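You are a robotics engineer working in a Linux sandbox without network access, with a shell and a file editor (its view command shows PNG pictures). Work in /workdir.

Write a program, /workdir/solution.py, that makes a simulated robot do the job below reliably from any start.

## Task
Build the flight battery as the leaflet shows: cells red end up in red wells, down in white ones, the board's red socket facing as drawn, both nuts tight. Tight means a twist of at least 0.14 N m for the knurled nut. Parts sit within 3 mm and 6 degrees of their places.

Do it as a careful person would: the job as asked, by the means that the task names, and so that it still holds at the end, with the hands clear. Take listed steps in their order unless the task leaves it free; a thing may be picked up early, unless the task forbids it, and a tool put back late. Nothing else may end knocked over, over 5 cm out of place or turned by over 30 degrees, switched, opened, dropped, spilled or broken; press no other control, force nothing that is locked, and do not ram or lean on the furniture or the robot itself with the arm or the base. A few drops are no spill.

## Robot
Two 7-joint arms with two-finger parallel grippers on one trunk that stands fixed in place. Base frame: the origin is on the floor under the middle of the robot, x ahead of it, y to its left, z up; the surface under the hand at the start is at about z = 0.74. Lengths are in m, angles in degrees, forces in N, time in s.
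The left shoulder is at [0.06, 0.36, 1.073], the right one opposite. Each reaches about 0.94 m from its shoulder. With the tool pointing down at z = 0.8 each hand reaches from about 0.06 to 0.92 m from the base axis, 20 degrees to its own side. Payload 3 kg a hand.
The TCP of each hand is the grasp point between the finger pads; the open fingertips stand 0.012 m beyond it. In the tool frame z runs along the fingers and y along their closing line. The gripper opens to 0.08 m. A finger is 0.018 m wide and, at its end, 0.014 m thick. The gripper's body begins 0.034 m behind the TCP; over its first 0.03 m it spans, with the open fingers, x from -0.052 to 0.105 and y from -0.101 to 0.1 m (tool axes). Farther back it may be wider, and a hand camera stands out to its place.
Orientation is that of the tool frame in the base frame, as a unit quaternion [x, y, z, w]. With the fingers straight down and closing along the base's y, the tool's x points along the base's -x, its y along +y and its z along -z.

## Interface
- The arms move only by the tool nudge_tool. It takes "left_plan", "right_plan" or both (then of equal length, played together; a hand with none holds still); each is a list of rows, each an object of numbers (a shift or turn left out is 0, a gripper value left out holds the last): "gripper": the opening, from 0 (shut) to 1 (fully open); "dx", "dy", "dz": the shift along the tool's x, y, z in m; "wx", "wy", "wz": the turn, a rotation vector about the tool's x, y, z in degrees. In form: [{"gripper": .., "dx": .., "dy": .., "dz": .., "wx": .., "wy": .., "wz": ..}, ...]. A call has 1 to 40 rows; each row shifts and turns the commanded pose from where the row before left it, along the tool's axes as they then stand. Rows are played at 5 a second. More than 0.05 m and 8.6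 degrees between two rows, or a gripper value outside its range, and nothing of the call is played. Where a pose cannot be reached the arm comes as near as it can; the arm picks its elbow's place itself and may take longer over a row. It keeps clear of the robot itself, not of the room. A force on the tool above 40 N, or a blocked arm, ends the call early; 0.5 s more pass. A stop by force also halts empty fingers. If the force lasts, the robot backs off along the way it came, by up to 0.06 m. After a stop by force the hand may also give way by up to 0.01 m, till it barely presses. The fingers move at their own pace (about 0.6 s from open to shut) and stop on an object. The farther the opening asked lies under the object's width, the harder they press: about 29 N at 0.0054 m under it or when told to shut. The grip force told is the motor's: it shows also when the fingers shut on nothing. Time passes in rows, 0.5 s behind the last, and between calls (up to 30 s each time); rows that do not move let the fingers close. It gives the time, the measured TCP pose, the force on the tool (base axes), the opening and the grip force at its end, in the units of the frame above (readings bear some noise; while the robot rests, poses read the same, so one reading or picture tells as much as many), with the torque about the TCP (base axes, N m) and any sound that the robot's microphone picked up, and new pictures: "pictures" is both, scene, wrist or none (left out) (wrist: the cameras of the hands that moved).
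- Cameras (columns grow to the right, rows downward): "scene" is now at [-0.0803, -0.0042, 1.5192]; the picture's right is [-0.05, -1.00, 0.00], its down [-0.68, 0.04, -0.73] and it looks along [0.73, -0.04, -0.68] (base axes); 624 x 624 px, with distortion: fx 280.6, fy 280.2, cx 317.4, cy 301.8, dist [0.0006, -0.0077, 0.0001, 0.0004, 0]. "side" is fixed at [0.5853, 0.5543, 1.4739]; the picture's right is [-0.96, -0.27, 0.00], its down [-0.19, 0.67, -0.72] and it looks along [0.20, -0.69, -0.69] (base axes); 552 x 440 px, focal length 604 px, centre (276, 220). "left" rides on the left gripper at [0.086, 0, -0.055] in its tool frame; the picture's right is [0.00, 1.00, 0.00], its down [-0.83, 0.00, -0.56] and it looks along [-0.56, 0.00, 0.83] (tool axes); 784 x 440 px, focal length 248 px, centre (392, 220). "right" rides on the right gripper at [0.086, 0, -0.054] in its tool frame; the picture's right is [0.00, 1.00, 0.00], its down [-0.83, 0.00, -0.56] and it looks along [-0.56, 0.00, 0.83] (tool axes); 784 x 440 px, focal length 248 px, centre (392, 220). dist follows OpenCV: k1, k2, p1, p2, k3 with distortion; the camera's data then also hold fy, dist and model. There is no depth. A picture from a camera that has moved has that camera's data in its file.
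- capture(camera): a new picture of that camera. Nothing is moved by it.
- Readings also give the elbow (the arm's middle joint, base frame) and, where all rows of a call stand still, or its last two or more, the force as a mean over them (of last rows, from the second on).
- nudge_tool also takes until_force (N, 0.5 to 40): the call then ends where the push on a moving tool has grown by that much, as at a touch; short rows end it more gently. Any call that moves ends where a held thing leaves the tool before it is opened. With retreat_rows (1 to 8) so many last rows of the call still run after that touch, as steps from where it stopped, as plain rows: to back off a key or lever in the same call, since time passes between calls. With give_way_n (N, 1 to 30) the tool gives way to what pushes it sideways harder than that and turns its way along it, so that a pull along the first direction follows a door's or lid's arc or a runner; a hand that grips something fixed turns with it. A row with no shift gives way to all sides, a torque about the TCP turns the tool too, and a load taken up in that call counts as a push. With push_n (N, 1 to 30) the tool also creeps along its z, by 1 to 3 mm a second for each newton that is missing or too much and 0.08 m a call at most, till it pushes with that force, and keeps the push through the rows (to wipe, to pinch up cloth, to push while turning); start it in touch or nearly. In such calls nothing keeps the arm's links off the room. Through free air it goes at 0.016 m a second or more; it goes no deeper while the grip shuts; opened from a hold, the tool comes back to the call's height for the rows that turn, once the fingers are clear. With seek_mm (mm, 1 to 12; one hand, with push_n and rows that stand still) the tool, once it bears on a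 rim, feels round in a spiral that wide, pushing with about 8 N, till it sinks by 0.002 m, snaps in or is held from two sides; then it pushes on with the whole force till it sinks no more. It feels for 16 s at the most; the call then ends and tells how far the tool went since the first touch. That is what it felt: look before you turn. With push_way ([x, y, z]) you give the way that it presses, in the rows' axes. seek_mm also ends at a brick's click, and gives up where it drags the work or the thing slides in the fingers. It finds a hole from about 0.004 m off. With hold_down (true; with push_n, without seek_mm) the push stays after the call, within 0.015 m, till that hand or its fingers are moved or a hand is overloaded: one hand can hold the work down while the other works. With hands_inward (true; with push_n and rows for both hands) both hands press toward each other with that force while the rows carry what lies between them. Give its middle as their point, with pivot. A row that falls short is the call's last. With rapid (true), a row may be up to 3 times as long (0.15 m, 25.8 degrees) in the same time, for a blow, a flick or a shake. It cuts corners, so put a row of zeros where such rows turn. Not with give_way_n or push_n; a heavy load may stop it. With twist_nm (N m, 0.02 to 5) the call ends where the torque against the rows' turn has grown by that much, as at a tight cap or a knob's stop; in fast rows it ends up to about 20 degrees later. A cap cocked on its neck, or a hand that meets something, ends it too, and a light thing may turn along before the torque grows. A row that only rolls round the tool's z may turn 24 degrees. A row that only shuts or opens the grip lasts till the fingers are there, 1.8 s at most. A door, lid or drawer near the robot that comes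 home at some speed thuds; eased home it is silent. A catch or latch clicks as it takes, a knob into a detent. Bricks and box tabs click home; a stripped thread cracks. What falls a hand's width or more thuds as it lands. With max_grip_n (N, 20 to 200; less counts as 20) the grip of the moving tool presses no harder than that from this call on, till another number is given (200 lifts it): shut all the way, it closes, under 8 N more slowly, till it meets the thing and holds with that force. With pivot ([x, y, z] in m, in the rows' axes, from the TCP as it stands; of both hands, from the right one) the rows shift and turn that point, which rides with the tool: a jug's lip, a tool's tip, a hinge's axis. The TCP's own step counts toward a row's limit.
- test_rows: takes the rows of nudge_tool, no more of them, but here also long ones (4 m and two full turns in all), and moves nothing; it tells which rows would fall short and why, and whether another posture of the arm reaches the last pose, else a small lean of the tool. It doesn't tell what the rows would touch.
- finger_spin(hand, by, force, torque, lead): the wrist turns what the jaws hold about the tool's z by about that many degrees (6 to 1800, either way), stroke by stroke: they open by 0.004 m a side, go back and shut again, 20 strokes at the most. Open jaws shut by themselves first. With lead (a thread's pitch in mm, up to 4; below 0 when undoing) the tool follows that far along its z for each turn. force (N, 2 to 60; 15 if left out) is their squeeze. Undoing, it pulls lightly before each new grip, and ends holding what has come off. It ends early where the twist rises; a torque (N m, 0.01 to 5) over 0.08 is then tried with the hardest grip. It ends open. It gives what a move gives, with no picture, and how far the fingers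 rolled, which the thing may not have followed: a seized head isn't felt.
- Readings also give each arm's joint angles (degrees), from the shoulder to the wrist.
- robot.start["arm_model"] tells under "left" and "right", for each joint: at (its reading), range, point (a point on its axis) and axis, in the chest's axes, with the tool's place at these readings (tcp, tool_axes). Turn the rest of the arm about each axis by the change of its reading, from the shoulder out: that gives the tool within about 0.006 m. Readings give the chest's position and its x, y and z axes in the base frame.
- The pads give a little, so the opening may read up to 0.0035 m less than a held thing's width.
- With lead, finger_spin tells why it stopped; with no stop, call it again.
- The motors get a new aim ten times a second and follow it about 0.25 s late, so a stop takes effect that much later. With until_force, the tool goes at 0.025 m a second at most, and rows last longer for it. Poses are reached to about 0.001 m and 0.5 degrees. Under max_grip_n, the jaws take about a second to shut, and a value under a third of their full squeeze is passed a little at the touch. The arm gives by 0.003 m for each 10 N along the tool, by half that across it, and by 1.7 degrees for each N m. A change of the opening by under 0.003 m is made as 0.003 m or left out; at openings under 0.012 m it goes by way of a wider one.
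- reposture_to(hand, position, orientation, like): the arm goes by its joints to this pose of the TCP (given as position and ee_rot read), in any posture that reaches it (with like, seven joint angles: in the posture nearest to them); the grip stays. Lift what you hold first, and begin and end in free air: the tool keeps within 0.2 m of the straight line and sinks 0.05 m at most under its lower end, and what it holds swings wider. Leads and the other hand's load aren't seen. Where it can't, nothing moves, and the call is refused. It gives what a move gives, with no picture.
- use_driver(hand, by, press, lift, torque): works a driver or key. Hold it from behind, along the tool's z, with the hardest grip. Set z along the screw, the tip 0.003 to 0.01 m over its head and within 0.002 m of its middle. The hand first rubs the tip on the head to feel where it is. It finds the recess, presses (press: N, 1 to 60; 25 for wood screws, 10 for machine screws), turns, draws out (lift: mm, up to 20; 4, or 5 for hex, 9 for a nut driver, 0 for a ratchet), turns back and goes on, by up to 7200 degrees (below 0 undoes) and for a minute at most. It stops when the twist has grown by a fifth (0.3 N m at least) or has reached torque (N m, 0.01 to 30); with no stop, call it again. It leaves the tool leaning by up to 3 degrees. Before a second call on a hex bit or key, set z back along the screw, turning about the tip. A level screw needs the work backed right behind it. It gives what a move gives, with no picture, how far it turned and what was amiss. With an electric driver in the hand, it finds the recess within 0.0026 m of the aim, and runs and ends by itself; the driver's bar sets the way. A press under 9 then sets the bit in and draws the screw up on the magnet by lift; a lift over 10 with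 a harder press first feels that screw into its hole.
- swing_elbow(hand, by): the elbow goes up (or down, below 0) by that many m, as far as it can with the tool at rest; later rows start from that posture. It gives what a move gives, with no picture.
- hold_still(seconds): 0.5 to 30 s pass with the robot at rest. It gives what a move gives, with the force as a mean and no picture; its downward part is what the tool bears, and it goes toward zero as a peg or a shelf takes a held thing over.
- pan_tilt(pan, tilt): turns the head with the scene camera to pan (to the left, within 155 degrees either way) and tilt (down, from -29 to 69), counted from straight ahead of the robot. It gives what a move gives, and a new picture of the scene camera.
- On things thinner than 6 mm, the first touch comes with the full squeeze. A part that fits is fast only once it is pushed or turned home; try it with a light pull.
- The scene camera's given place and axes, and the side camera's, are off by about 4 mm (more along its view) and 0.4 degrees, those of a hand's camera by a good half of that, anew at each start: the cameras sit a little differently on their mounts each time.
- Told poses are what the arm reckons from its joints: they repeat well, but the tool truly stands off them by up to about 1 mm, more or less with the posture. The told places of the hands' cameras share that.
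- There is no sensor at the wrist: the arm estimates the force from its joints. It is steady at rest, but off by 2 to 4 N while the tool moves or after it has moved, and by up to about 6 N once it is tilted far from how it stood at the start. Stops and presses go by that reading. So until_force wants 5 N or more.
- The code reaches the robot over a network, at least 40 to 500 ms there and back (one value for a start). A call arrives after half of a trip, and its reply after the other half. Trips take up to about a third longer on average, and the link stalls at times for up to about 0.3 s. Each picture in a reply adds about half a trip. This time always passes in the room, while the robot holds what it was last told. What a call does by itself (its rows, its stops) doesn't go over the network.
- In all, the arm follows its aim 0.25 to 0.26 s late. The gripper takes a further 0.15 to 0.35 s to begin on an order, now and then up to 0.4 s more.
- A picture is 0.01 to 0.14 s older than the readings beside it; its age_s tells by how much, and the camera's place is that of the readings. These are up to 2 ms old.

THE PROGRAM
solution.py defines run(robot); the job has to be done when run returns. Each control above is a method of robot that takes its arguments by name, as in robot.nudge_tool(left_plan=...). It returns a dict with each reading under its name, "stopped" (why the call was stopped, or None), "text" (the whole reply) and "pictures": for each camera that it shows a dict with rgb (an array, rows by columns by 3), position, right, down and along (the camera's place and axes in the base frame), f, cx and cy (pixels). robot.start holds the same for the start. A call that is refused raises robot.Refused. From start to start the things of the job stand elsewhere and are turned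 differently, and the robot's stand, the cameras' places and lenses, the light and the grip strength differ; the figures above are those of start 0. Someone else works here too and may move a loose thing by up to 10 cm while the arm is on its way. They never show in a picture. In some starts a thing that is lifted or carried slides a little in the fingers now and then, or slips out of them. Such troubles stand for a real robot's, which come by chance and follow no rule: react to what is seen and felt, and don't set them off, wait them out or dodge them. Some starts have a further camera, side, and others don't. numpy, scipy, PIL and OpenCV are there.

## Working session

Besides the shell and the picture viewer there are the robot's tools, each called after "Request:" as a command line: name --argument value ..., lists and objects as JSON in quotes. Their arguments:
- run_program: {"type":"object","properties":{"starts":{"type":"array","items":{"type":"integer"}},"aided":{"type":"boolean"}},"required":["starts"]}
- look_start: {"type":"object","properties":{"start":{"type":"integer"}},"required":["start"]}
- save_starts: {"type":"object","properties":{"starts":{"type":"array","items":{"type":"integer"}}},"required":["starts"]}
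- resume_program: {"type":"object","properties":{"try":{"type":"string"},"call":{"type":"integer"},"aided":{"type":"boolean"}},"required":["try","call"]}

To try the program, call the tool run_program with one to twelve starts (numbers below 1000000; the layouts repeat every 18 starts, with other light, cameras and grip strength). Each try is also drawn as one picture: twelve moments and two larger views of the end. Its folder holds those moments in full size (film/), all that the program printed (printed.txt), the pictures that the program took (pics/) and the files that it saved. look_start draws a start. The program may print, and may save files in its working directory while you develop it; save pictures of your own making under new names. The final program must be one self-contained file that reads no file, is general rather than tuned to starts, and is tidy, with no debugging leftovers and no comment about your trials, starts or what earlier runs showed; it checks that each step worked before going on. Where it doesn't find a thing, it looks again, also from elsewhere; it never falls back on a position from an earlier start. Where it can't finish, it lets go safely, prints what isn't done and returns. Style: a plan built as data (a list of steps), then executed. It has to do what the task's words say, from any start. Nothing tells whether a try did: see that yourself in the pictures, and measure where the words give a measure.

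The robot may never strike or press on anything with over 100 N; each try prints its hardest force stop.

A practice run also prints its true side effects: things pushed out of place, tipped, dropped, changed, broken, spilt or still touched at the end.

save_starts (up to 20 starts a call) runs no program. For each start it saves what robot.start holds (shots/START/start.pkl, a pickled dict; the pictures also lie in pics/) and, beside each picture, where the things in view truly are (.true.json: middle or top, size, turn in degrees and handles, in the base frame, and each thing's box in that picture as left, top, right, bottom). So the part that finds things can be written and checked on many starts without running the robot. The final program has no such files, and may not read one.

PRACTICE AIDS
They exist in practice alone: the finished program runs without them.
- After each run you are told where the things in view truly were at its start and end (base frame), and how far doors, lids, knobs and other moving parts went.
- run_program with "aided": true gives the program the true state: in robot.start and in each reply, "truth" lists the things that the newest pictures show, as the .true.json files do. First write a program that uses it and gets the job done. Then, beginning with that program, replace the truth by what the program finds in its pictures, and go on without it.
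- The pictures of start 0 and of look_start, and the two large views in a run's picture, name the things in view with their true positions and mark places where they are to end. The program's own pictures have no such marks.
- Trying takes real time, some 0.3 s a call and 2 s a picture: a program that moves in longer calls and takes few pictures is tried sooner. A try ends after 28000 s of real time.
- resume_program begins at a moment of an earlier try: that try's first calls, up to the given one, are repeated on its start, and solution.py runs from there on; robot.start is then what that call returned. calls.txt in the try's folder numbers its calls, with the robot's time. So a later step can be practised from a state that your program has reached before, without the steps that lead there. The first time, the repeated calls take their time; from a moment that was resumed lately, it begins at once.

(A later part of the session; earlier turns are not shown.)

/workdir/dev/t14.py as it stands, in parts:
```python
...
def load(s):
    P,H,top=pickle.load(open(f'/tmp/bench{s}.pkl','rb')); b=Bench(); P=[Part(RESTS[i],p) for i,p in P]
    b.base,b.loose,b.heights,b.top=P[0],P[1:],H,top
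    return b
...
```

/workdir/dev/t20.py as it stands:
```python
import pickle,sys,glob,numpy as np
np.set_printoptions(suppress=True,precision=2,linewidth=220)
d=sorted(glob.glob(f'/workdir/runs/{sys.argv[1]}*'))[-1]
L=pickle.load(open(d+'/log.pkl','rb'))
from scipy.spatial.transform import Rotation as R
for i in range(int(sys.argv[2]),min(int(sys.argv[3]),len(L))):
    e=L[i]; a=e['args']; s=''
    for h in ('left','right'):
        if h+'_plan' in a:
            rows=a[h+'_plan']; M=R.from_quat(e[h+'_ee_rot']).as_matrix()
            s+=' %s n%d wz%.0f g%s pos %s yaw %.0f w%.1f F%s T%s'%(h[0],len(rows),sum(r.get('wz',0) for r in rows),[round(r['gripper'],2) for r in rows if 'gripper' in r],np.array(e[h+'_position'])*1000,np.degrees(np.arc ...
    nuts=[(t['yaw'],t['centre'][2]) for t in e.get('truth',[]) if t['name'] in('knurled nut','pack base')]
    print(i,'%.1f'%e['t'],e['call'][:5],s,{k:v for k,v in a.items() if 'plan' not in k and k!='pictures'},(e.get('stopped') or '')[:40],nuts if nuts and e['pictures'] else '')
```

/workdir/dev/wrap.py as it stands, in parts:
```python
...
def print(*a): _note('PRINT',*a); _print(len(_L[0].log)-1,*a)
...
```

View /workdir/runs/019_start3/film.png

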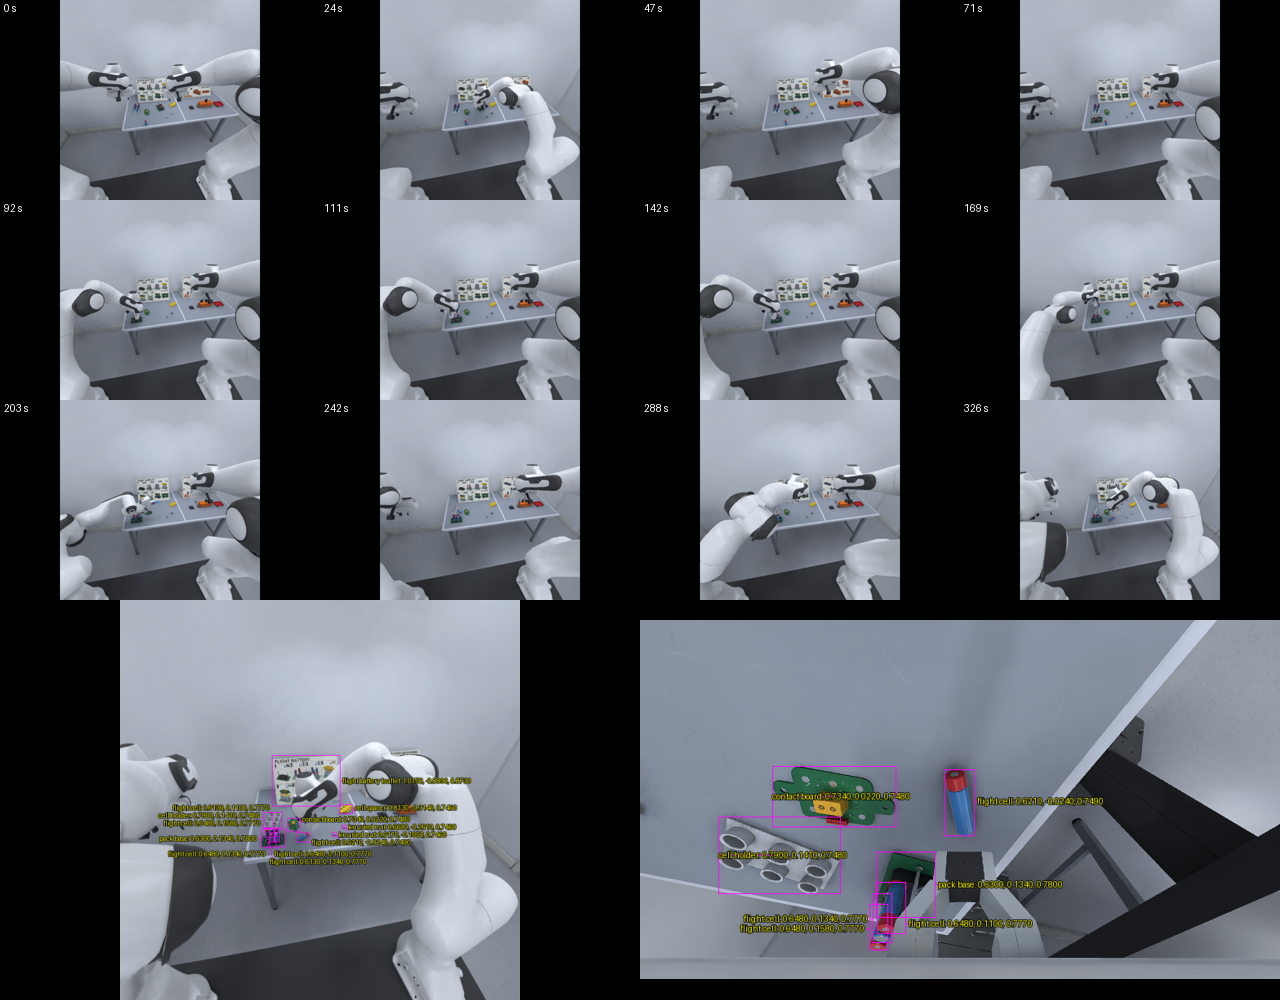

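```bash
cd /workdir/dev; python3 t20.py 019_start3 8 12;python3 t20.py 019_start3 74 78; python3 t20.py 019_start3 114 122; python3 t20.py 019_start3 130 135; python3 - <<'EOF'
import pickle
L=pickle.load(open('/workdir/runs/019_start3/log.pkl','rb'))
for i in (10,76,133): print(L[i]['text'][-420:]); print(L[i]['args']); print()
EOF
for s in 1 2 4; do echo == $s; grep -v "locate base\|guarded . free" ../runs/019_start$s/notes.txt | cut -c1-170 | grep -v "STEP"; done | head -230
```

```text
8 23.9 nudge  r n10 wz-0 g[] pos [ 741.4 -154.5  800.2] yaw 26 w27.6 F[-0.7, 0.2, 0.0] T[-0.11, -0.08, -0.14] {'until_force': 9.0}  
9 25.2 nudge  r n1 wz0 g[0.0] pos [ 741.2 -154.5  800.2] yaw 26 w4.3 F[-1.3, 0.0, 0.8] T[-0.15, 0.06, -0.1] {}  
10 27.3 nudge  r n12 wz-79 g[] pos [687.3 -38.  830.5] yaw 65 w0.0 F[1.2, 0.3, 1.4] T[-0.1, 0.08, -0.19] {} stopped in row 6 (right hand): the held  
11 30.9 nudge  r n15 wz65 g[] pos [ 449.9 -420.2 1069.9] yaw -0 w0.0 F[0.3, -0.8, -0.3] T[0.12, 0.01, -0.08] {}  
74 169.0 nudge  l n11 wz-0 g[] pos [836.4 150.  801.6] yaw -75 w27.6 F[0.0, 1.1, -1.9] T[-0.34, -0.06, 0.01] {'until_force': 9.0}  
75 170.0 nudge  l n1 wz0 g[0.0] pos [836.4 150.  801.6] yaw -75 w17.5 F[0.1, 1.2, -1.8] T[-0.32, -0.03, 0.02] {}  
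76 171.8 nudge  l n10 wz15 g[] pos [757.8 136.  865.5] yaw -80 w0.0 F[2.8, 0.7, -0.2] T[-0.04, 0.28, -0.08] {} stopped in row 5 (left hand): the held t [(90.0, 0.78), (-105.0, 0.746), (164.0, 0.746)]
77 175.5 nudge  l n14 wz-80 g[] pos [ 449.3  419.6 1069.1] yaw -0 w0.0 F[-0.2, 0.7, -2.0] T[-0.12, 0.05, -0.07] {}  
114 275.6 nudge  l n11 wz-35 g[0.45] pos [733.   93.7 850.1] yaw 35 w36.0 F[2.3, -0.1, -1.1] T[-0.29, 0.29, -0.24] {}  [(90.0, 0.78), (-105.0, 0.746), (164.0, 0.746)]
115 276.8 nudge  l n2 wz-9 g[] pos [735.4  92.3 850.1] yaw 44 w36.0 F[1.0, 2.5, -1.3] T[-0.49, 0.19, -0.1] {}  
116 281.2 nudge  l n19 wz0 g[] pos [735.7  93.3 759.8] yaw 44 w36.0 F[1.5, 1.0, -2.0] T[-0.21, 0.19, -0.2] {'until_force': 9.0}  
117 282.4 nudge  l n1 wz0 g[0.0] pos [735.7  93.3 759.9] yaw 44 w17.3 F[1.1, 1.1, -1.7] T[-0.19, 0.11, -0.19] {}  
118 287.8 nudge  l n23 wz133 g[] pos [640.8 -59.2 958.1] yaw -90 w17.3 F[2.1, 1.4, 0.3] T[-0.2, 0.24, -0.17] {}  [(90.0, 0.78), (-105.0, 0.746), (164.0, 0.746)]
119 290.0 nudge  l n7 wz-30 g[] pos [605.7   2.4 780.8] yaw -60 w17.3 F[1.2, 1.9, -0.4] T[-0.15, 0.08, -0.08] {}  
120 292.1 nudge  l n8 wz-1 g[] pos [604.7   2.7 759.6] yaw -60 w17.3 F[0.4, 0.1, 0.1] T[-0.09, 0.02, 0.06] {'until_force': 7.0} stopped in row 7 (left hand): the force  
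121 293.3 nudge  l n1 wz0 g[0.27] pos [604.6   2.7 759.5] yaw -60 w22.3 F[0.2, 0.1, -0.5] T[-0.11, 0.03, 0.04] {}  
130 318.5 nudge  r n1 wz-0 g[] pos [625.7 -31.5 850.2] yaw 120 w36.5 F[0.3, 0.5, 1.0] T[-0.13, 0.09, -0.13] {}  
131 323.1 nudge  r n20 wz-0 g[] pos [626.3 -31.3 752.7] yaw 120 w36.5 F[0.4, -0.4, 2.8] T[-0.24, 0.04, -0.08] {'until_force': 9.0}  
132 324.3 nudge  r n1 wz0 g[0.0] pos [625.9 -31.1 752.6] yaw 120 w17.0 F[0.1, 1.1, 4.1] T[-0.38, 0.22, -0.03] {}  
133 325.8 nudge  r n9 wz30 g[] pos [629.2 -50.3 848. ] yaw 112 w0.0 F[0.7, 0.5, -0.5] T[-0.18, 0.05, -0.09] {} stopped in row 4 (right hand): the held  [(90.0, 0.78), (-105.0, 0.746), (164.0, 0.746)]
t_joint angles: [14.6, 45.8, 15.2, 88.3, -14.7, 47.7, -29.3]
right_elbow: [0.3279, -0.2679, 1.236]
right joints allow a turn about the tool's z of: [180.0, -200.0]
chest position: [-0.0, 0.0001, 1.0729]
chest axes: [[1.0, 0.0001, 0.0001], [-0.0001, 1.0, -0.0001], [-0.0001, 0.0001, 1.0]]
head pan, tilt: [-9.9, 35.5]
stopped in row 6 (right hand): the held thing left the tool; the commanded pose is now the measured one
{'right_plan': [{'dx': -4.467153606058094e-05, 'dy': -7.151024263912786e-05, 'dz': -0.029799880716859573, 'wx': 2.0056331556629393e-17, 'wy': -7.055397299413894e-15, 'wz': 7.476486449774471e-15}, {'dx': -0.0005975872789473202, 'dy': 0.02657282566477709, 'dz': -6.287052243647562e-05, 'wx': -0.019081394956481517, 'wy': -0.007879614241095715, 'wz': -7.907215133307116}, {'dx': -0.004247519308138714, 'dy': 0.026237984297462214, 'dz': -5.3728970802802145e-05, 'wx': -0.017815973545306986, 'wy': -0.010429719109662072, 'wz': -7.907215133305167}, {'dx': -0.00781668507815464, 'dy': 0.02540420385331299, 'dz': -4.45874136869584e-05, 'wx': -0.016211766254338764, 'wy': -0.012781494004541786, 'wz': -7.907215133303714},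 {'dx': -0.011237212875855274, 'dy': 0.024087339359992854, 'dz': -3.544585227366337e-05, 'wx': -0.014299278448723808, 'wy': -0.014890217927191899, 'wz': -7.90721513330274}, {'dx': -0.014444057550003886, 'dy': 0.022312432333697063, 'dz': -2.6304287747969113e-05, 'wx': -0.012114877709620228, 'wy': -0.016715791699896346, 'wz': -7.907215133302258}, {'dx': -0.01737623744434741, 'dy': 0.020113234568011285, 'dz': -1.7162721294816663e-05, 'wx': -0.009700102273730853, 'wy': -0.01822350048570617, 'wz': -7.907215133302226}, {'dx': -0.01997799405425546, 'dy': 0.017531566281950073, 'dz': -8.02115409892501e-06, 'wx': -0.007100871148426818, 'wy': -0.019384673920570056, 'wz': -7.907215133302743}, {'dx': -0.02219985235387148, 'dy': 0.014616520833637847, 'dz': 1.120412654431746e-06, 'wx': -0.004366610922793075, 'wy': -0.020177231304675507, 'wz': -7.907215133303712}, {'dx': -0.023999561629770044, 'dy': 0.01142353112395067, 'dz': 1.0261977780534615e-05, 'wx': -0.0015493158790264355, 'wy': -0.020586101485723134, 'wz': -7.90721513330517}, {'dx': -0.02534289892960228, 'dy': 0.008013315444669766, 'dz': 1.9403540094664606e-05, 'wx': 0.0012974407230335282, 'wy': -0.020603509449698118, 'wz': -7.907215133307116}, {'dx': 7.195900534898159e-06, 'dy': 1.1537673581196728e-05, 'dz': 0.004806874026056729, 'wx': -1.2424041724466862e-17, 'wy': 2.4848033739463332e-17, 'wz': -2.982062015094709e-20}], 'pictures': 'none'}

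ght_joint angles: [-25.4, -27.9, 15.7, 145.7, 8.0, 61.5, -15.3]
right_elbow: [-0.0001, -0.3069, 1.3889]
left joints allow a turn about the tool's z of: [170.0, -200.0]
chest position: [-0.0, 0.0, 1.0729]
chest axes: [[1.0, 0.0001, 0.0001], [-0.0001, 1.0, 0.0001], [-0.0001, -0.0001, 1.0]]
head pan, tilt: [-9.9, 35.5]
stopped in row 5 (left hand): the held thing left the tool; the commanded pose is now the measured one
{'left_plan': [{'dx': -0.003341136687683849, 'dy': 1.0549786328639676e-05, 'dz': -0.02396824345537696, 'wx': -2.0422420914331572e-16, 'wy': -6.330650091730316e-15, 'wz': -1.963912990214309e-14}, {'dx': -0.0033411366876838766, 'dy': 1.0549786328639676e-05, 'dz': -0.02396824345537696, 'wx': 0.0, 'wy': 0.0, 'wz': 0.0}, {'dx': 0.0019778814151206747, 'dy': -0.03777566856890724, 'dz': -0.007570164507003985, 'wx': 0.3348759263401565, 'wy': 0.034908701880281966, 'wz': 2.4219218222648404}, {'dx': 0.0003834108205081621, 'dy': -0.03786918630801095, 'dz': -0.007348351236513895, 'wx': 0.33606307798038393, 'wy': 0.020545020365788657, 'wz': 2.421921553932611}, {'dx': -0.0012155119340589715, 'dy': -0.037894053205315026, 'dz': -0.007126275590673581, 'wx': 0.33663442879370553, 'wy': 0.006143692776261596, 'wz': 2.4219214197584136}, {'dx': -0.002815873478960132, 'dy': -0.03785005861682522, 'dz': -0.0069039452950235836, 'wx': 0.33658893182844646, 'wy': -0.008268892312040645, 'wz': 2.4219214197440344}, {'dx': -0.00441465062550641, 'dy': -0.03773712657005157, 'dz': -0.00668136808400166, 'wx': 0.3359266704519331, 'wy': -0.022666325693109945, 'wz': 2.421921553889473}, {'dx': -0.006008816482701476, 'dy': -0.037555316212092404, 'dz': -0.006458551700672888, 'wx': 0.3346488581977222, 'wy': -0.03702222592647935, 'wz': 2.421921822192943}, {'dx': -1.3877787807814457e-17, 'dy': 1.1102230246251565e-16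, 'dz': 0.0, 'wx': 1.360100620864546e-16, 'wy': 0.0, 'wz': -9.434175589384657e-18}, {'dz': 0.0}], 'pictures': 'wrist'}

int angles: [13.0, 35.0, 16.7, 105.1, -14.4, 41.3, -74.6]
right_elbow: [0.2939, -0.281, 1.2861]
right joints allow a turn about the tool's z of: [230.0, -150.0]
chest position: [0.0002, -0.0001, 1.0729]
chest axes: [[1.0, -0.0001, -0.0001], [0.0001, 1.0, 0.0001], [0.0001, -0.0001, 1.0]]
head pan, tilt: [-9.9, 35.5]
stopped in row 4 (right hand): the held thing left the tool; the commanded pose is now the measured one
{'right_plan': [{'dx': -7.406836864731758e-06, 'dy': -0.0001281555029617465, 'dz': -0.02869971291329987, 'wx': 8.874628697908277e-17, 'wy': -7.020369483218836e-15, 'wz': -1.3888102828511048e-14}, {'dx': -7.406836864731758e-06, 'dy': -0.0001281555029617465, 'dz': -0.028699712913299757, 'wx': 0.0, 'wy': 0.0, 'wz': 0.0}, {'dx': 0.013430143554433338, 'dy': 0.004443670089905316, 'dz': -0.029017710087186788, 'wx': -0.003993373986055933, 'wy': 0.026190912590341862, 'wz': 5.988445797870883}, {'dx': 0.013833797924318547, 'dy': 0.0030196080597598707, 'dz': -0.029011212670606912, 'wx': -0.001239103584308385, 'wy': 0.02646460958364557, 'wz': 5.988445797867847}, {'dx': 0.014086742640716132, 'dy': 0.001559805346492249, 'dz': -0.029004709057667055, 'wx': 0.001528690852080496, 'wy': 0.026449462043415476, 'wz': 5.988445797866824}, {'dx': 0.014185925054106291, 'dy': 8.01816395836763e-05, 'dz': -0.02899819924975655, 'wx': 0.004279800591320054, 'wy': 0.026145635295512996, 'wz': 5.988445797867841}, {'dx': 0.014129971021538207, 'dy': -0.0014030965139026907, 'dz': -0.028991683248266176, 'wx': 0.006984199004572921, 'wy': 0.02555644541739597, 'wz': 5.988445797870894}, {'dx': 0.0, 'dy': 1.1102230246251565e-16, 'dz': 0.0, 'wx': 0.0, 'wy': 6.211989792739992e-18, 'wz':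 -1.386941924341753e-20}, {'dz': 0.0}], 'pictures': 'wrist'}

== 1
   9  pick right base yaw 150 pitch 0 w 4.3 N 25.7
  11    guarded r stop off [-0.   0.7  5.8] F [1.4, 0.2, -1.1]
  17   locate cell q0.93 n111 [591.5 130.2 771.1] y-0.0 t[0. 0.] moved [-2.1 -1.  -2.1] ERR [-0.5 -0.8] foot -1.4 yaw -107.0 tilt 0
  20  pick left cell yaw 285 pitch 0 w 17.5 N 26.4
  21   measure l cell q0.85 n73 [-0.7  0.  25.9] moved [-0.6  0.   0.3] [ 0.1 -0.  -0. ] z 866.5 ERR [-0.6 -0.4] foot -2.0 yaw -122.0 tilt 0
  23   measure l cell q0.97 n83 [-0.8  0.1 26.1] moved [-0.   0.   0.2] [0.4 0.3 0. ] z 800.3 ERR [-0.2 -1.2] foot -2.2 yaw -122.0 tilt 1
  28   locate cell q0.81 n98 [764.6 122.8 774.4] y-0.0 t[-0. -0.] moved [ 0.6 -0.   0.3] ERR [-0.4 -0.2] foot -2.1 yaw 15.0 tilt 0
  31  pick left cell yaw 315 pitch 0 w 17.5 N 26.1
  32   measure l cell q0.90 n77 [ 0.4 -0.1 24.7] moved [ 0.1 -0.2 -0.6] [-0.7 -0.1 -0. ] z 864.8 ERR [-0.3 -0.8] foot -1.7 yaw -30.0 tilt 0
  34   measure l cell q0.90 n73 [-0.2 -0.1 25.7] moved [-0.6  0.   1. ] [0.9 1.  0. ] z 798.0 ERR [-1.1 -0.5] foot -2.5 yaw -31.0 tilt 1
  35    guarded l stop off [ 0.1 -0.3  1.7] F [-0.1, 0.1, 0.7]
  39   locate cell q0.79 n96 [767.9  80.7 774.1] y-0.0 t[0. 0.] moved [-2.2 -2.2 -0.8] ERR [-0.1 -0.3] foot -2.4 yaw 65.0 tilt 0
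  42  pick left cell yaw 330 pitch 0 w 17.5 N 25.7
  43   measure l cell q0.87 n76 [ 0.4 -0.1 24.8] moved [ 0.4  0.1 -0.7] [-0.3 -0.6 -0. ] z 867.3 ERR [-0.4 -0.4] foot -1.2 yaw 5.0 tilt 0
  45   measure l cell q0.90 n79 [-0.2 -0.2 25.7] moved [-0.6 -0.1  0.9] [ 0.8  1.1 -0. ] z 799.0 ERR [-0.9 -1.3] foot -2.5 yaw 5.0 tilt 1
  46    guarded l stop off [-0.1 -0.7  1.5] F [0.0, -1.1, 0.7]
  50   locate cell q0.78 n93 [725.6  77.8 774.7] y-0.0 t[-0. -0.] moved [-0.1  1.   0.5] ERR [-1.4 -0.2] foot -1.8 yaw -35.0 tilt 180
  53  pick left cell yaw 285 pitch 0 w 17.5 N 26.0
  54   measure l cell q0.71 n63 [-0.4 -0.2 25.3] moved [-0.   0.  -0.9] [-1.4  0.5 -0. ] z 867.6 ERR [-1.  -0.5] foot -0.9 yaw -51.0 tilt 180
  56   measure l cell q0.63 n27 [-0.4 -0.  25.3] moved [ 0.   0.1 -0.1] [-0.2  0.3 -0. ] z 799.9 ERR [-0.8 -0.4] foot -0.6 yaw -51.0 tilt 178
  57    guarded l stop off [ 0.3 -0.4  3.2] F [0.0, 0.8, 2.0]
  61   locate cell q0.78 n93 [806.1 126.  774.3] y-0.0 t[-0. -0.] moved [-0.8  0.1  0. ] ERR [-0.9 -1. ] foot -2.2 yaw 115.0 tilt 180
  64  pick left cell yaw 300 pitch -8 w 17.5 N 26.2
  65   measure l cell q0.67 n62 [ 3.3 -0.2 26.1] moved [ 0.3 -0.1 -0.8] [-1.6  0.6  0. ] z 867.7 ERR [-0.3 -1. ] foot -0.8 yaw 84.0 tilt 180
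  67   measure l cell q0.65 n60 [ 4.2 -0.3 25.8] moved [ 1.  -0.1 -0.3] [ 0.3 -0.2  0. ] z 799.8 ERR [-0.6  0.6] foot -0.7 yaw 84.0 tilt 178
  68    guarded l stop off [0.4 0.6 2.8] F [0.7, 1.2, 1.0]
  72   locate cell q0.80 n97 [810.1  83.8 773.8] y-0.0 t[0. 0.] moved [-1.7 -2.1 -1.4] ERR [ 0.1 -1.2] foot -2.7 yaw 165.0 tilt 0
  75  pick left cell yaw 330 pitch -8 w 17.5 N 25.4
  76   measure l cell q0.93 n84 [ 3.9  0.1 26.7] moved [-0.2  0.  -0.3] [ 0.3 -0.1  0. ] z 950.1 ERR [ 1.3 -1.4] foot -21.4 yaw 180.0 tilt 89
  84   measure r cell q0.70 n63 [ 1.8  0.1 26.3] moved [ 1.5 -0.1  0.3] [0.2 1.5 0. ] z 865.4 ERR [-0.2 -0.3] foot 0.9 yaw -95.0 tilt 179
  86   measure r cell q0.71 n64 [ 2.7  0.1 25.7] moved [ 0.9 -0.  -0.6] [-0.1  0.1 -0. ] z 801.4 ERR [ 0.6 -0.5] foot 1.9 yaw -95.0 tilt 179
  87    guarded r stop off [0.3 0.1 5.5] F [1.3, 0.4, -0.9]
  91   locate spacer q0.73 n254 [ 818.  -362.4  740.3] y61.4 t[-0. -0.] moved [-1.6  1.7  0.2] ERR [1.  0.6] foot 0.3 yaw -118.0 tilt 0
  94  pick right spacer yaw 0 pitch 0 w 57.6 N 26.0
  95   measure r spacer q0.66 n217 [ 0.8  0.1 13.6] moved [ 0.6  0.  -1. ] [ 0.1 -0.2  0.1] z 836.3 ERR [-0.2  0.2] foot 1.3 yaw -90.0 tilt 0
  97   measure r spacer q0.68 n223 [ 0.9  0.  13.5] moved [ 0.1 -0.  -0.1] [-0.1  0.1 -0. ] z 826.1 ERR [ 0.7 -0.1] foot 2.1 yaw -90.0 tilt 1
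  98    guarded r stop off [0.2 0.4 4.1] F [0.8, 0.8, -1.2]
 102   locate board q0.68 n132 [ 755.4 -175.4  740. ] y-100.3 t[ 0. -0.] moved [-0.8 -0.2 -0. ] ERR [1.4 0.6] foot -0.0 yaw -100.0 tilt 0
 105  pick right board yaw 90 pitch 0 w 23.5 N 26.2
 106   measure r board q0.56 n72 [ 0.2  0.2 16.4] moved [ 0.4  0.2 -0.6] [0.  0.1 0. ] z 834.3 ERR [0.7 0.2] foot 0.3 yaw -90.0 tilt 0
 108   measure r board q0.55 n71 [ 0.4  0.2 16.3] moved [ 0.2 -0.  -0.1] [0.1 0.2 0.1] z 826.3 ERR [0.3 0.6] foot 1.3 yaw -90.0 tilt 1
 109    guarded r stop off [-0.1  0.4  3.3] F [0.2, 0.5, -1.3]
 113   locate nut q1.00 n32 [ 673.7 -403.5  740. ] y-0.0 t[-0. -0.] moved [0.1 0.4 0. ] ERR [0.7 0.5] foot 0.0 yaw -98.0 tilt 0
 116  pick right nut yaw 45 pitch 0 w 19.2 N 26.3
 117   measure r nut q1.00 n28 [-1.1 -0.1 15. ] moved [-0.5  0.  -0.1] [ 0. -0.  0.] z 834.4 ERR [0.1 0.7] foot 0.4 yaw -53.0 tilt 0
 119   measure r nut q1.00 n28 [-1.  -0.1 15. ] moved [ 0.  0. -0.] [ 0. -0.  0.] z 825.3 ERR [0.5 1.2] foot 0.3 yaw -54.0 tilt 0
 120    guarded r stop off [0.5 0.2 6.2] F [1.4, 0.2, 0.2]
 120   measure r nut q1.00 n28 [-1.  -0.1 14.9] moved [ 0. -0. -0.] [ 0. -0.  0.] z 820.7 ERR [0.2 0.8] foot 0.7 yaw -54.0 tilt 0
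 121   measure r nut q1.00 n28 [-0.9 -0.1 14.9] moved [ 0.1 -0.  -0. ] [ 0. -0.  0.] z 825.3 ERR [0. 1.] foot 0.3 yaw -51.0 tilt 0
 151   locate nut q1.00 n32 [ 651.7 -139.1  740. ] y0.0 t[-0. -0.] moved [0.5 0.6 0. ] ERR [0.7 0.9] foot 0.0 yaw -93.0 tilt 0
 154  pick right nut yaw 60 pitch 0 w 19.0 N 25.6
 155   measure r nut q0.82 n23 [-0.2  0.  14.7] moved [-0.3  0.1 -0. ] [ 0. -0.  0.] z 833.9 ERR [-0.2  1.5] foot -0.1 yaw -66.0 tilt 0
 157   measure r nut q0.86 n24 [-0.2  0.  14.6] moved [ 0. -0. -0.] [ 0. -0. -0.] z 826.6 ERR [0.3 1.1] foot 0.6 yaw -65.0 tilt 0
 158    guarded r stop off [-0.3 -0.3  3.4] F [2.2, 1.2, -1.7]
 372 PRINT The flight battery is built.
== 2
   9  pick right base yaw 315 pitch 0 w 4.3 N 41.3
  11    guarded r stop off [0.4 0.5 5.9] F [1.2, -1.1, 1.1]
  17   locate cell q0.78 n94 [751.9 133.6 776.6] y-0.0 t[0. 0.] moved [-0.8  0.6  2.1] ERR [-0.1 -1.4] foot 0.1 yaw -69.0 tilt 0
  20  pick left cell yaw 330 pitch 0 w 17.4 N 40.8
  21   measure l cell q0.89 n78 [-0.2  0.  26.2] moved [-1.  -0.1  1.1] [0.1 0.3 0. ] z 865.2 ERR [-0.6 -1.6] foot -1.3 yaw -128.0 tilt 0
  23   measure l cell q0.90 n79 [-0.2  0.1 26.3] moved [0.  0.1 0.1] [ 0.1  0.3 -0. ] z 800.4 ERR [-0.2 -1.9] foot -1.1 yaw -129.0 tilt 1
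  28   locate cell q0.84 n103 [791.5 149.  775.6] y-0.0 t[0. 0.] moved [-0.8  0.5  1.3] ERR [ 0.5 -1. ] foot -0.9 yaw 31.0 tilt 0
  31  pick left cell yaw 330 pitch 0 w 17.4 N 41.4
  32   measure l cell q0.88 n76 [-0.8 -0.3 25.2] moved [-0.4 -0.2  0.1] [0.1 0.8 0. ] z 867.5 ERR [-0.4 -1.7] foot -1.0 yaw -29.0 tilt 0
  34   measure l cell q0.91 n78 [-0.9 -0.3 25.3] moved [-0.1  0.   0.1] [ 0.1 -0.   0. ] z 800.4 ERR [-0.1 -1.5] foot -1.1 yaw -29.0 tilt 1
  39   locate cell q0.82 n99 [807.  110.3 775.6] y-0.0 t[0. 0.] moved [-0.   1.   1.5] ERR [ 1.  -0.7] foot -0.9 yaw 81.0 tilt 0
  42  pick left cell yaw 345 pitch -8 w 17.4 N 41.4
  43   measure l cell q0.91 n79 [ 3.6 -0.2 25.2] moved [-0.1 -0.2 -0.6] [-0.6  0.  -0. ] z 868.5 ERR [ 0.1 -0.9] foot -0.0 yaw 6.0 tilt 0
  45   measure l cell q0.93 n81 [ 3.6 -0.1 25.3] moved [-0.   0.1  0.2] [ 0.3  0.4 -0. ] z 801.0 ERR [-0.2 -0.6] foot -0.5 yaw 6.0 tilt 0
  46    guarded l stop off [ 0.  -0.   2.6] F [-1.2, 0.6, -0.6]
  50   locate cell q0.77 n92 [766.9  95.2 776. ] y-0.0 t[-0. -0.] moved [-1.7  1.8  1.6] ERR [-0.1 -0.8] foot -0.5 yaw -19.0 tilt 180
  53  pick left cell yaw 300 pitch 0 w 17.5 N 41.1
  54   measure l cell q0.62 n55 [-1.  -0.2 24.5] moved [-0.5 -0.1 -0.1] [-0.3 -0.1  0. ] z 867.3 ERR [-0.6 -1.1] foot -0.2 yaw -49.0 tilt 180
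  56   measure l cell q0.49 n18 [-1.2 -0.1 24.6] moved [-0.2  0.   0.1] [-0.   0.1 -0. ] z 799.5 ERR [ 0.3 -1.5] foot -0.0 yaw -49.0 tilt 179
  57    guarded l stop off [-0.1  0.1  3. ] F [0.3, -0.5, -0.4]
  61   locate cell q0.81 n97 [830.9 164.3 776. ] y0.0 t[ 0. -0.] moved [-1.3  0.5  1. ] ERR [ 0.9 -0.7] foot -0.5 yaw 131.0 tilt 180
  64  pick left cell yaw 330 pitch -8 w 17.5 N 41.0
  65   measure l cell q0.68 n63 [ 3.2  0.1 26.3] moved [-0.4  0.  -0.1] [ 0.2  0.3 -0. ] z 866.1 ERR [ 0.4 -1.6] foot -0.4 yaw 72.0 tilt 180
  67   measure l cell q0.32 n13 [ 3.2  0.1 26.3] moved [0. 0. 0.] [0. 0. 0.] z 800.6 ERR [-0.2 -1.4] foot 0.1 yaw 71.0 tilt 180
  67 PRINT cell red end down in the well at (-24, 17.5): the cell has shifted in the left hand
  69    guarded l stop off [-0.3 -0.3  5.5] F [-0.6, -0.2, -0.5]
  75  survey missing [] ba0(630 -0 0.66) ce2(628 -117 0.78) ce1(846 124 0.78) sp4(797 -18 0.70) bo5(736 -312 0.58) nu6(629 -237 1.00) nu6(577 -235 1.00)
  78   locate cell q0.88 n105 [ 630.2 -118.7  771.9] y-0.0 t[0. 0.] moved [ 1.9 -1.2 -1.5] 
  81  pick right cell yaw 75 pitch 0 w 17.5 N 41.3
  82   measure r cell q0.64 n56 [ 0.6 -0.2 23.5] moved [ 0.7 -0.1 -1.2] [ 0.5  0.3 -0. ] z 868.9 ERR [ 0.3 -0.7] foot 0.4 yaw 86.0 tilt 180
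  84   measure r cell q0.56 n49 [ 1.5 -0.1 22.8] moved [ 0.9  0.  -0.7] [0.6 0.  0. ] z 801.1 ERR [ 0.5 -2.2] foot 1.6 yaw 86.0 tilt 179
  85    guarded r stop off [-0.  -1.2  4.9] F [0.0, -2.1, 2.2]
  90   locate cell q0.78 n93 [846.  125.3 776. ] y-0.0 t[0. 0.] moved [-0.   1.5  1.3] ERR [ 1.  -0.7] foot -0.5 yaw -179.0 tilt 0
  93  pick left cell yaw 345 pitch -16 w 17.3 N 41.3
  94   measure l cell q0.98 n88 [ 7.1 -0.1 26.3] moved [-0.2 -0.1 -0.2] [ 0.1 -0.4  0. ] z 949.8 ERR [ 1.5 -0.1] foot -21.7 yaw -180.0 tilt 89
 102   measure r cell q0.70 n61 [ 1.  -0.1 24.3] moved [ 0.5 -0.1 -0.6] [-0.1  0.7 -0. ] z 867.7 ERR [-0.1 -0.1] foot 0.2 yaw -91.0 tilt 180
 104   measure r cell q0.59 n24 [ 1.6 -0.  23.8] moved [ 0.6  0.1 -0.5] [-0.   0.2  0. ] z 801.0 ERR [ 0.6 -0.4] foot 0.5 yaw -91.0 tilt 179
 105    guarded r stop off [-0.1  0.7  4. ] F [-0.1, -0.9, 2.3]
 109   locate spacer q0.68 n239 [796.9 -16.5 740. ] y84.3 t[0. 0.] moved [ 0.1  1.  -0. ] ERR [-0.1 -0.5] foot -0.0 yaw -96.0 tilt 0
 112  pick right spacer yaw 0 pitch -16 w 57.5 N 41.3
 113   measure r spacer q0.66 n218 [ 4. -0. 16.] moved [ 0.  -0.  -0.8] [0.3 0.4 0.1] z 835.1 ERR [ 0.2 -0.3] foot 1.1 yaw -90.0 tilt 0
 115   measure r spacer q0.66 n216 [ 3.9 -0.  16.1] moved [-0.1  0.   0.1] [-0.1  0.  -0. ] z 826.4 ERR [ 0.6 -0.2] foot 1.4 yaw -89.0 tilt 1
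 116    guarded r stop off [ 0.6 -0.2  3.4] F [-0.1, -0.4, 2.1]
 120   locate board q0.53 n102 [ 737.7 -312.4  739.9] y10.2 t[-0.  0.] moved [ 1.4 -0.9 -0.1] ERR [ 0.7 -1.4] foot -0.1 yaw 10.0 tilt 0
 123  pick right board yaw 90 pitch 0 w 23.2 N 40.9
 124   measure r board q0.52 n67 [-0.8  0.2 16. ] moved [-0.8  0.1 -0.1] [-0.9 -0.6 -0.4] z 835.8 ERR [0.3 0.7] foot 0.8 yaw 90.0 tilt 0
 126   measure r board q0.52 n66 [-0.7  0.3 15.9] moved [ 0.1  0.2 -0.1] [ 0.6 -0.  -0.1] z 825.9 ERR [ 0.4 -0.2] foot 0.9 yaw 90.0 tilt 1
 131   locate nut q0.77 n24 [ 579.1 -236.4  740. ] y-0.0 t[0. 0.] moved [ 2.4 -1.2 -0. ] ERR [ 0.1 -0.4] foot -0.0 yaw -33.0 tilt 0
 134  pick right nut yaw 60 pitch 0 w 18.4 N 40.6
 135   measure r nut q0.79 n22 [-1.1 -0.2 14.6] moved [-0.7 -0.1 -0. ] [ 0. -0. -0.] z 835.0 ERR [1.  0.4] foot 0.0 yaw -2.0 tilt 0
 137   measure r nut q0.79 n22 [-1.1 -0.1 14.6] moved [ 0.  0. -0.] [ 0. -0.  0.] z 825.8 ERR [0.6 0.4] foot -0.2 yaw -2.0 tilt 0
 138    guarded r stop off [ 0.6 -0.5  3.8] F [-1.1, -1.0, 2.0]
 165   locate nut q0.84 n26 [ 631.  -238.1  740. ] y-0.0 t[0. 0.] moved [ 1.8 -0.7 -0. ] ERR [ 0.  -0.1] foot -0.0 yaw -96.0 tilt 0
 168  pick right nut yaw 60 pitch 0 w 18.4 N 40.3
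 169   measure r nut q0.79 n22 [-1.5 -0.1 15.7] moved [-1.6 -0.1 -0.1] [ 0. -0. -0.] z 833.7 ERR [0.1 0.7] foot -0.3 yaw -70.0 tilt 0
 171   measure r nut q0.82 n23 [-1.5 -0.1 15.7] moved [ 0.  0. -0.] [ 0. -0.  0.] z 825.8 ERR [0.1 1.3] foot -0.2 yaw -69.0 tilt 0
 172    guarded r stop off [0.6 0.  2.7] F [0.5, -0.7, 2.3]
 302 PRINT tighten nut 2: the base is not where it was
 309  survey missing ['base'] 
 309 PRINT tighten nut 2: the base is nowhere to be seen
== 4
   9  pick left base yaw 240 pitch 0 w 4.5 N 27.2
  11    guarded l stop off [0.5 0.3 6.1] F [-0.5, 0.0, 1.2]
  17   locate cell q0.78 n95 [736.4 -50.4 773.9] y0.0 t[-0.  0.] moved [-0.3 -0.3 -0.2] ERR [1.4 0.6] foot -2.6 yaw 143.0 tilt 0
  20  pick right cell yaw 30 pitch 0 w 17.7 N 27.4
  21   measure r cell q0.88 n76 [ 0.5  0.2 24.3] moved [ 0.1  0.1 -1.1] [ 0.1  0.5 -0. ] z 867.4 ERR [0.2 1.4] foot -1.1 yaw -157.0 tilt 0
  23   measure r cell q0.86 n74 [ 0.2  0.1 24.6] moved [-0.2 -0.   0.3] [-0.3  0.3  0. ] z 800.5 ERR [-0.4  2.2] foot -1.0 yaw -157.0 tilt 0
  24    guarded r stop off [ 0.4  0.5 17.3] F [0.0, -1.4, -0.8]
  24   measure r cell q0.84 n58 [ 0.7  0.2 24.4] moved [ 0.5  0.  -0.2] [-0.1  0.4  0. ] z 791.7 ERR [0.1 0.9] foot -1.8 yaw -157.0 tilt 1
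  25   measure r cell q0.90 n77 [ 0.4  0.1 24.5] moved [-0.4 -0.   0.1] [ 0.1 -0.3  0. ] z 800.3 ERR [-0.3  1.9] foot -1.2 yaw -157.0 tilt 1
  26    guarded r stop off [0.2 0.2 1.7] F [1.1, -1.5, -0.3]
  30   locate cell q0.81 n99 [696.4 -38.  773.5] y0.0 t[-0.  0.] moved [ 1.3  0.1 -0.4] ERR [1.4 1. ] foot -3.0 yaw 43.0 tilt 0
  33  pick right cell yaw 30 pitch 0 w 17.5 N 27.1
  34   measure r cell q0.92 n79 [ 1.   0.  24.2] moved [ 0.5  0.  -1.2] [-0.   0.4 -0. ] z 868.2 ERR [-0.5  2. ] foot -1.3 yaw 103.0 tilt 0
  36   measure r cell q0.88 n74 [ 1.1  0.1 24.3] moved [0.1 0.  0.1] [-0.2  0.4  0. ] z 800.6 ERR [-0.3  1.6] foot -1.9 yaw 103.0 tilt 1
  37    guarded r stop off [1.1 0.  1.6] F [0.0, -2.0, 0.7]
  42   locate cell q0.80 n98 [707.7  -0.5 774.5] y-0.0 t[-0. -0.] moved [-1.2 -0.2  0.6] ERR [ 0.7 -1.5] foot -2.0 yaw -7.0 tilt 0
  45  pick left cell yaw 300 pitch 0 w 17.5 N 26.8
  46   measure l cell q0.87 n75 [ 0.9 -0.2 24.2] moved [ 0.8 -0.2 -2.1] [-0.5 -0.2 -0. ] z 868.8 ERR [-0.5 -0.6] foot 0.3 yaw -37.0 tilt 0
  48   measure l cell q0.85 n74 [-0.1 -0.2 25.8] moved [-1.   0.   1.6] [1.5 1.  0. ] z 798.5 ERR [-0.1 -2. ] foot -2.0 yaw -37.0 tilt 1
  49    guarded l stop off [-0.2 -0.2  1.6] F [-1.2, -0.5, 0.7]
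  54   locate cell q0.82 n98 [655.7 -25.3 774.3] y-0.0 t[0. 0.] moved [ 0.8  0.  -0.1] ERR [0.7 1.7] foot -2.2 yaw -57.0 tilt 180
  57  pick right cell yaw 45 pitch 0 w 17.5 N 27.1
  58   measure r cell q0.82 n74 [ 1.6  0.1 25. ] moved [ 0.6  0.  -1.3] [ 0.5 -0.1  0. ] z 867.1 ERR [-0.3  1.6] foot -0.4 yaw -13.0 tilt 180
  60   measure r cell q0.83 n35 [ 2.6  0.2 24.3] moved [ 1.   0.2 -0.7] [0.2 0.1 0. ] z 801.7 ERR [-0.8  0.4] foot 0.2 yaw -12.0 tilt 179
  61    guarded r stop off [ 0.4 -0.2  3.2] F [-0.3, 0.6, 2.3]
  65   locate cell q0.84 n100 [747.3  -9.9 774.7] y-0.0 t[0. 0.] moved [-2.2  2.7  0.2] ERR [0.3 1.1] foot -1.8 yaw 93.0 tilt 180
  68  pick right cell yaw 75 pitch 0 w 17.5 N 27.2
  69   measure r cell q0.70 n62 [ 0.2  0.2 24.4] moved [-0.1  0.1 -0.4] [ 0.1  0.1 -0. ] z 866.8 ERR [-0.7  1.3] foot -0.7 yaw 107.0 tilt 180
  71   measure r cell q0.72 n63 [ 1.8 -0.1 23.2] moved [ 1.6 -0.2 -1.2] [0.8 0.1 0. ] z 802.5 ERR [-0.4  0.3] foot 0.0 yaw 107.0 tilt 179
  72    guarded r stop off [ 0.5  0.1 19.5] F [0.7, -0.8, 0.4]
  72   measure r cell q0.76 n58 [ 1.5 -0.1 23.2] moved [-0.3 -0.  -0. ] [ 0.5  0.2 -0. ] z 793.7 ERR [-0.3  0.9] foot 0.2 yaw 107.0 tilt 179
  73   measure r cell q0.77 n68 [ 2.1 -0.1 23. ] moved [ 0.6  0.  -0.1] [-0.6 -0.3 -0. ] z 800.9 ERR [-0.3 -0.6] foot 0.4 yaw 107.0 tilt 178
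  74    guarded r stop off [ 0.8 -0.3  3.5] F [-0.2, -0.2, 1.0]
  79   locate cell q0.81 n97 [667.   11.4 774.2] y-0.0 t[0. 0.] moved [-1.7 -1.5 -0. ] ERR [ 0.  -1.6] foot -2.3 yaw -107.0 tilt 0
  82  pick left cell yaw 285 pitch 0 w 17.5 N 27.2
  83   measure l cell q0.86 n74 [ 0.3 -0.3 25.2] moved [-0.2 -0.2 -1.1] [0.1 0.2 0. ] z 949.8 ERR [ 1.6 -1.8] foot -19.7 yaw 0.0 tilt 90
  91   measure r cell q0.84 n77 [ 2.4 -0.2 28.2] moved [1.7 0.  2.3] [ 0.7 -0.1 -0. ] z 865.2 ERR [-0.5 -0.3] foot -0.3 yaw 116.0 tilt 179
  93   measure r cell q0.96 n44 [ 2.6 -0.2 28.3] moved [ 0.2 -0.   0.1] [-0.5 -0.  -0. ] z 800.7 ERR [-0.1  0.4] foot 0.2 yaw 117.0 tilt 179
  98   locate spacer q0.75 n264 [ 724.8 -193.2  740. ] y76.5 t[ 0. -0.] moved [-0.6 -0.2  0. ] ERR [-0.2  0.8] foot -0.0 yaw -104.0 tilt 0
 101  pick right spacer yaw 0 pitch 0 w 57.8 N 26.8
 102   measure r spacer q0.66 n218 [ 0.5 -0.  13.9] moved [ 0.2  0.1 -0.2] [ 0.4 -0.1  0. ] z 832.8 ERR [-0.   0.1] foot 0.8 yaw -91.0 tilt 0
 104   measure r spacer q0.68 n223 [ 0.5 -0.  13.9] moved [ 0. -0. -0.] [-0. -0. -0.] z 826.6 ERR [-0.6 -0.1] foot 0.6 yaw -91.0 tilt 0
 105    guarded r stop off [0.2 0.  3.3] F [-0.2, -0.5, 1.3]
 109   locate board q0.55 n106 [ 680.7 -379.9  739.9] y20.3 t[-0.  0.] moved [-1.1  0.1 -0.1] ERR [-0.3  0.1] foot -0.1 yaw 21.0 tilt 0
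 112  pick right board yaw 90 pitch 0 w 23.2 N 26.8
 113   measure r board q0.64 n82 [-0.3  0.1 17.7] moved [-0.2  0.1  0.7] [-0.2 -0.2  0. ] z 832.7 ERR [-0.1 -0.6] foot -0.3 yaw 90.0 tilt 0
 115   measure r board q0.66 n85 [-0.3  0.  21.7] moved [-0.  -0.1  4.1] [ 1.4 -0.1 -0.3] z 821.8 ERR [0.2 0.2] foot 1.8 yaw 89.0 tilt 2
 116    guarded r stop off [0.8 0.6 3.9] F [2.1, 0.1, 2.2]
 120   locate nut q1.00 n32 [ 626.5 -192.3  740. ] y0.0 t[-0.  0.] moved [-0.2  0.3 -0. ] ERR [-0.5  0.7] foot -0.0 yaw -16.0 tilt 0
 123  pick right nut yaw 60 pitch 0 w 19.2 N 27.6
 124   measure r nut q0.86 n24 [-0.2 -0.1 15.5] moved [-0.8 -0.  -0. ] [ 0. -0. -0.] z 833.3 ERR [0.2 0.5] foot -0.7 yaw 12.0 tilt 0
 126   measure r nut q0.86 n24 [-0.2 -0.1 15.4] moved [-0.  0. -0.] [ 0. -0. -0.] z 826.2 ERR [-0.3  1. ] foot -0.8 yaw 12.0 tilt 0
 127    guarded r stop off [-0.2  0.2  2.8] F [0.8, 2.6, -0.5]
 154   locate nut q1.00 n32 [ 619.  -288.3  740. ] y0.0 t[-0.  0.] moved [-0.6 -0.2 -0. ] ERR [-0.  -0.3] foot -0.0 yaw -63.0 tilt 0
 157  pick right nut yaw 45 pitch 0 w 19.2 N 26.9
 158   measure r nut q1.00 n28 [-0.4 -0.  16.1] moved [-0.5 -0.  -0. ] [ 0. -0.  0.] z 832.4 ERR [-0.1  0.7] foot -0.6 yaw -19.0 tilt 0
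 160   measure r nut q1.00 n28 [-0.4 -0.  16.1] moved [ 0.  0. -0.] [ 0. -0.  0.] z 826.4 ERR [-0.4  0.8] foot -0.6 yaw -19.0 tilt 0
 295 PRINT The flight battery is built.
```

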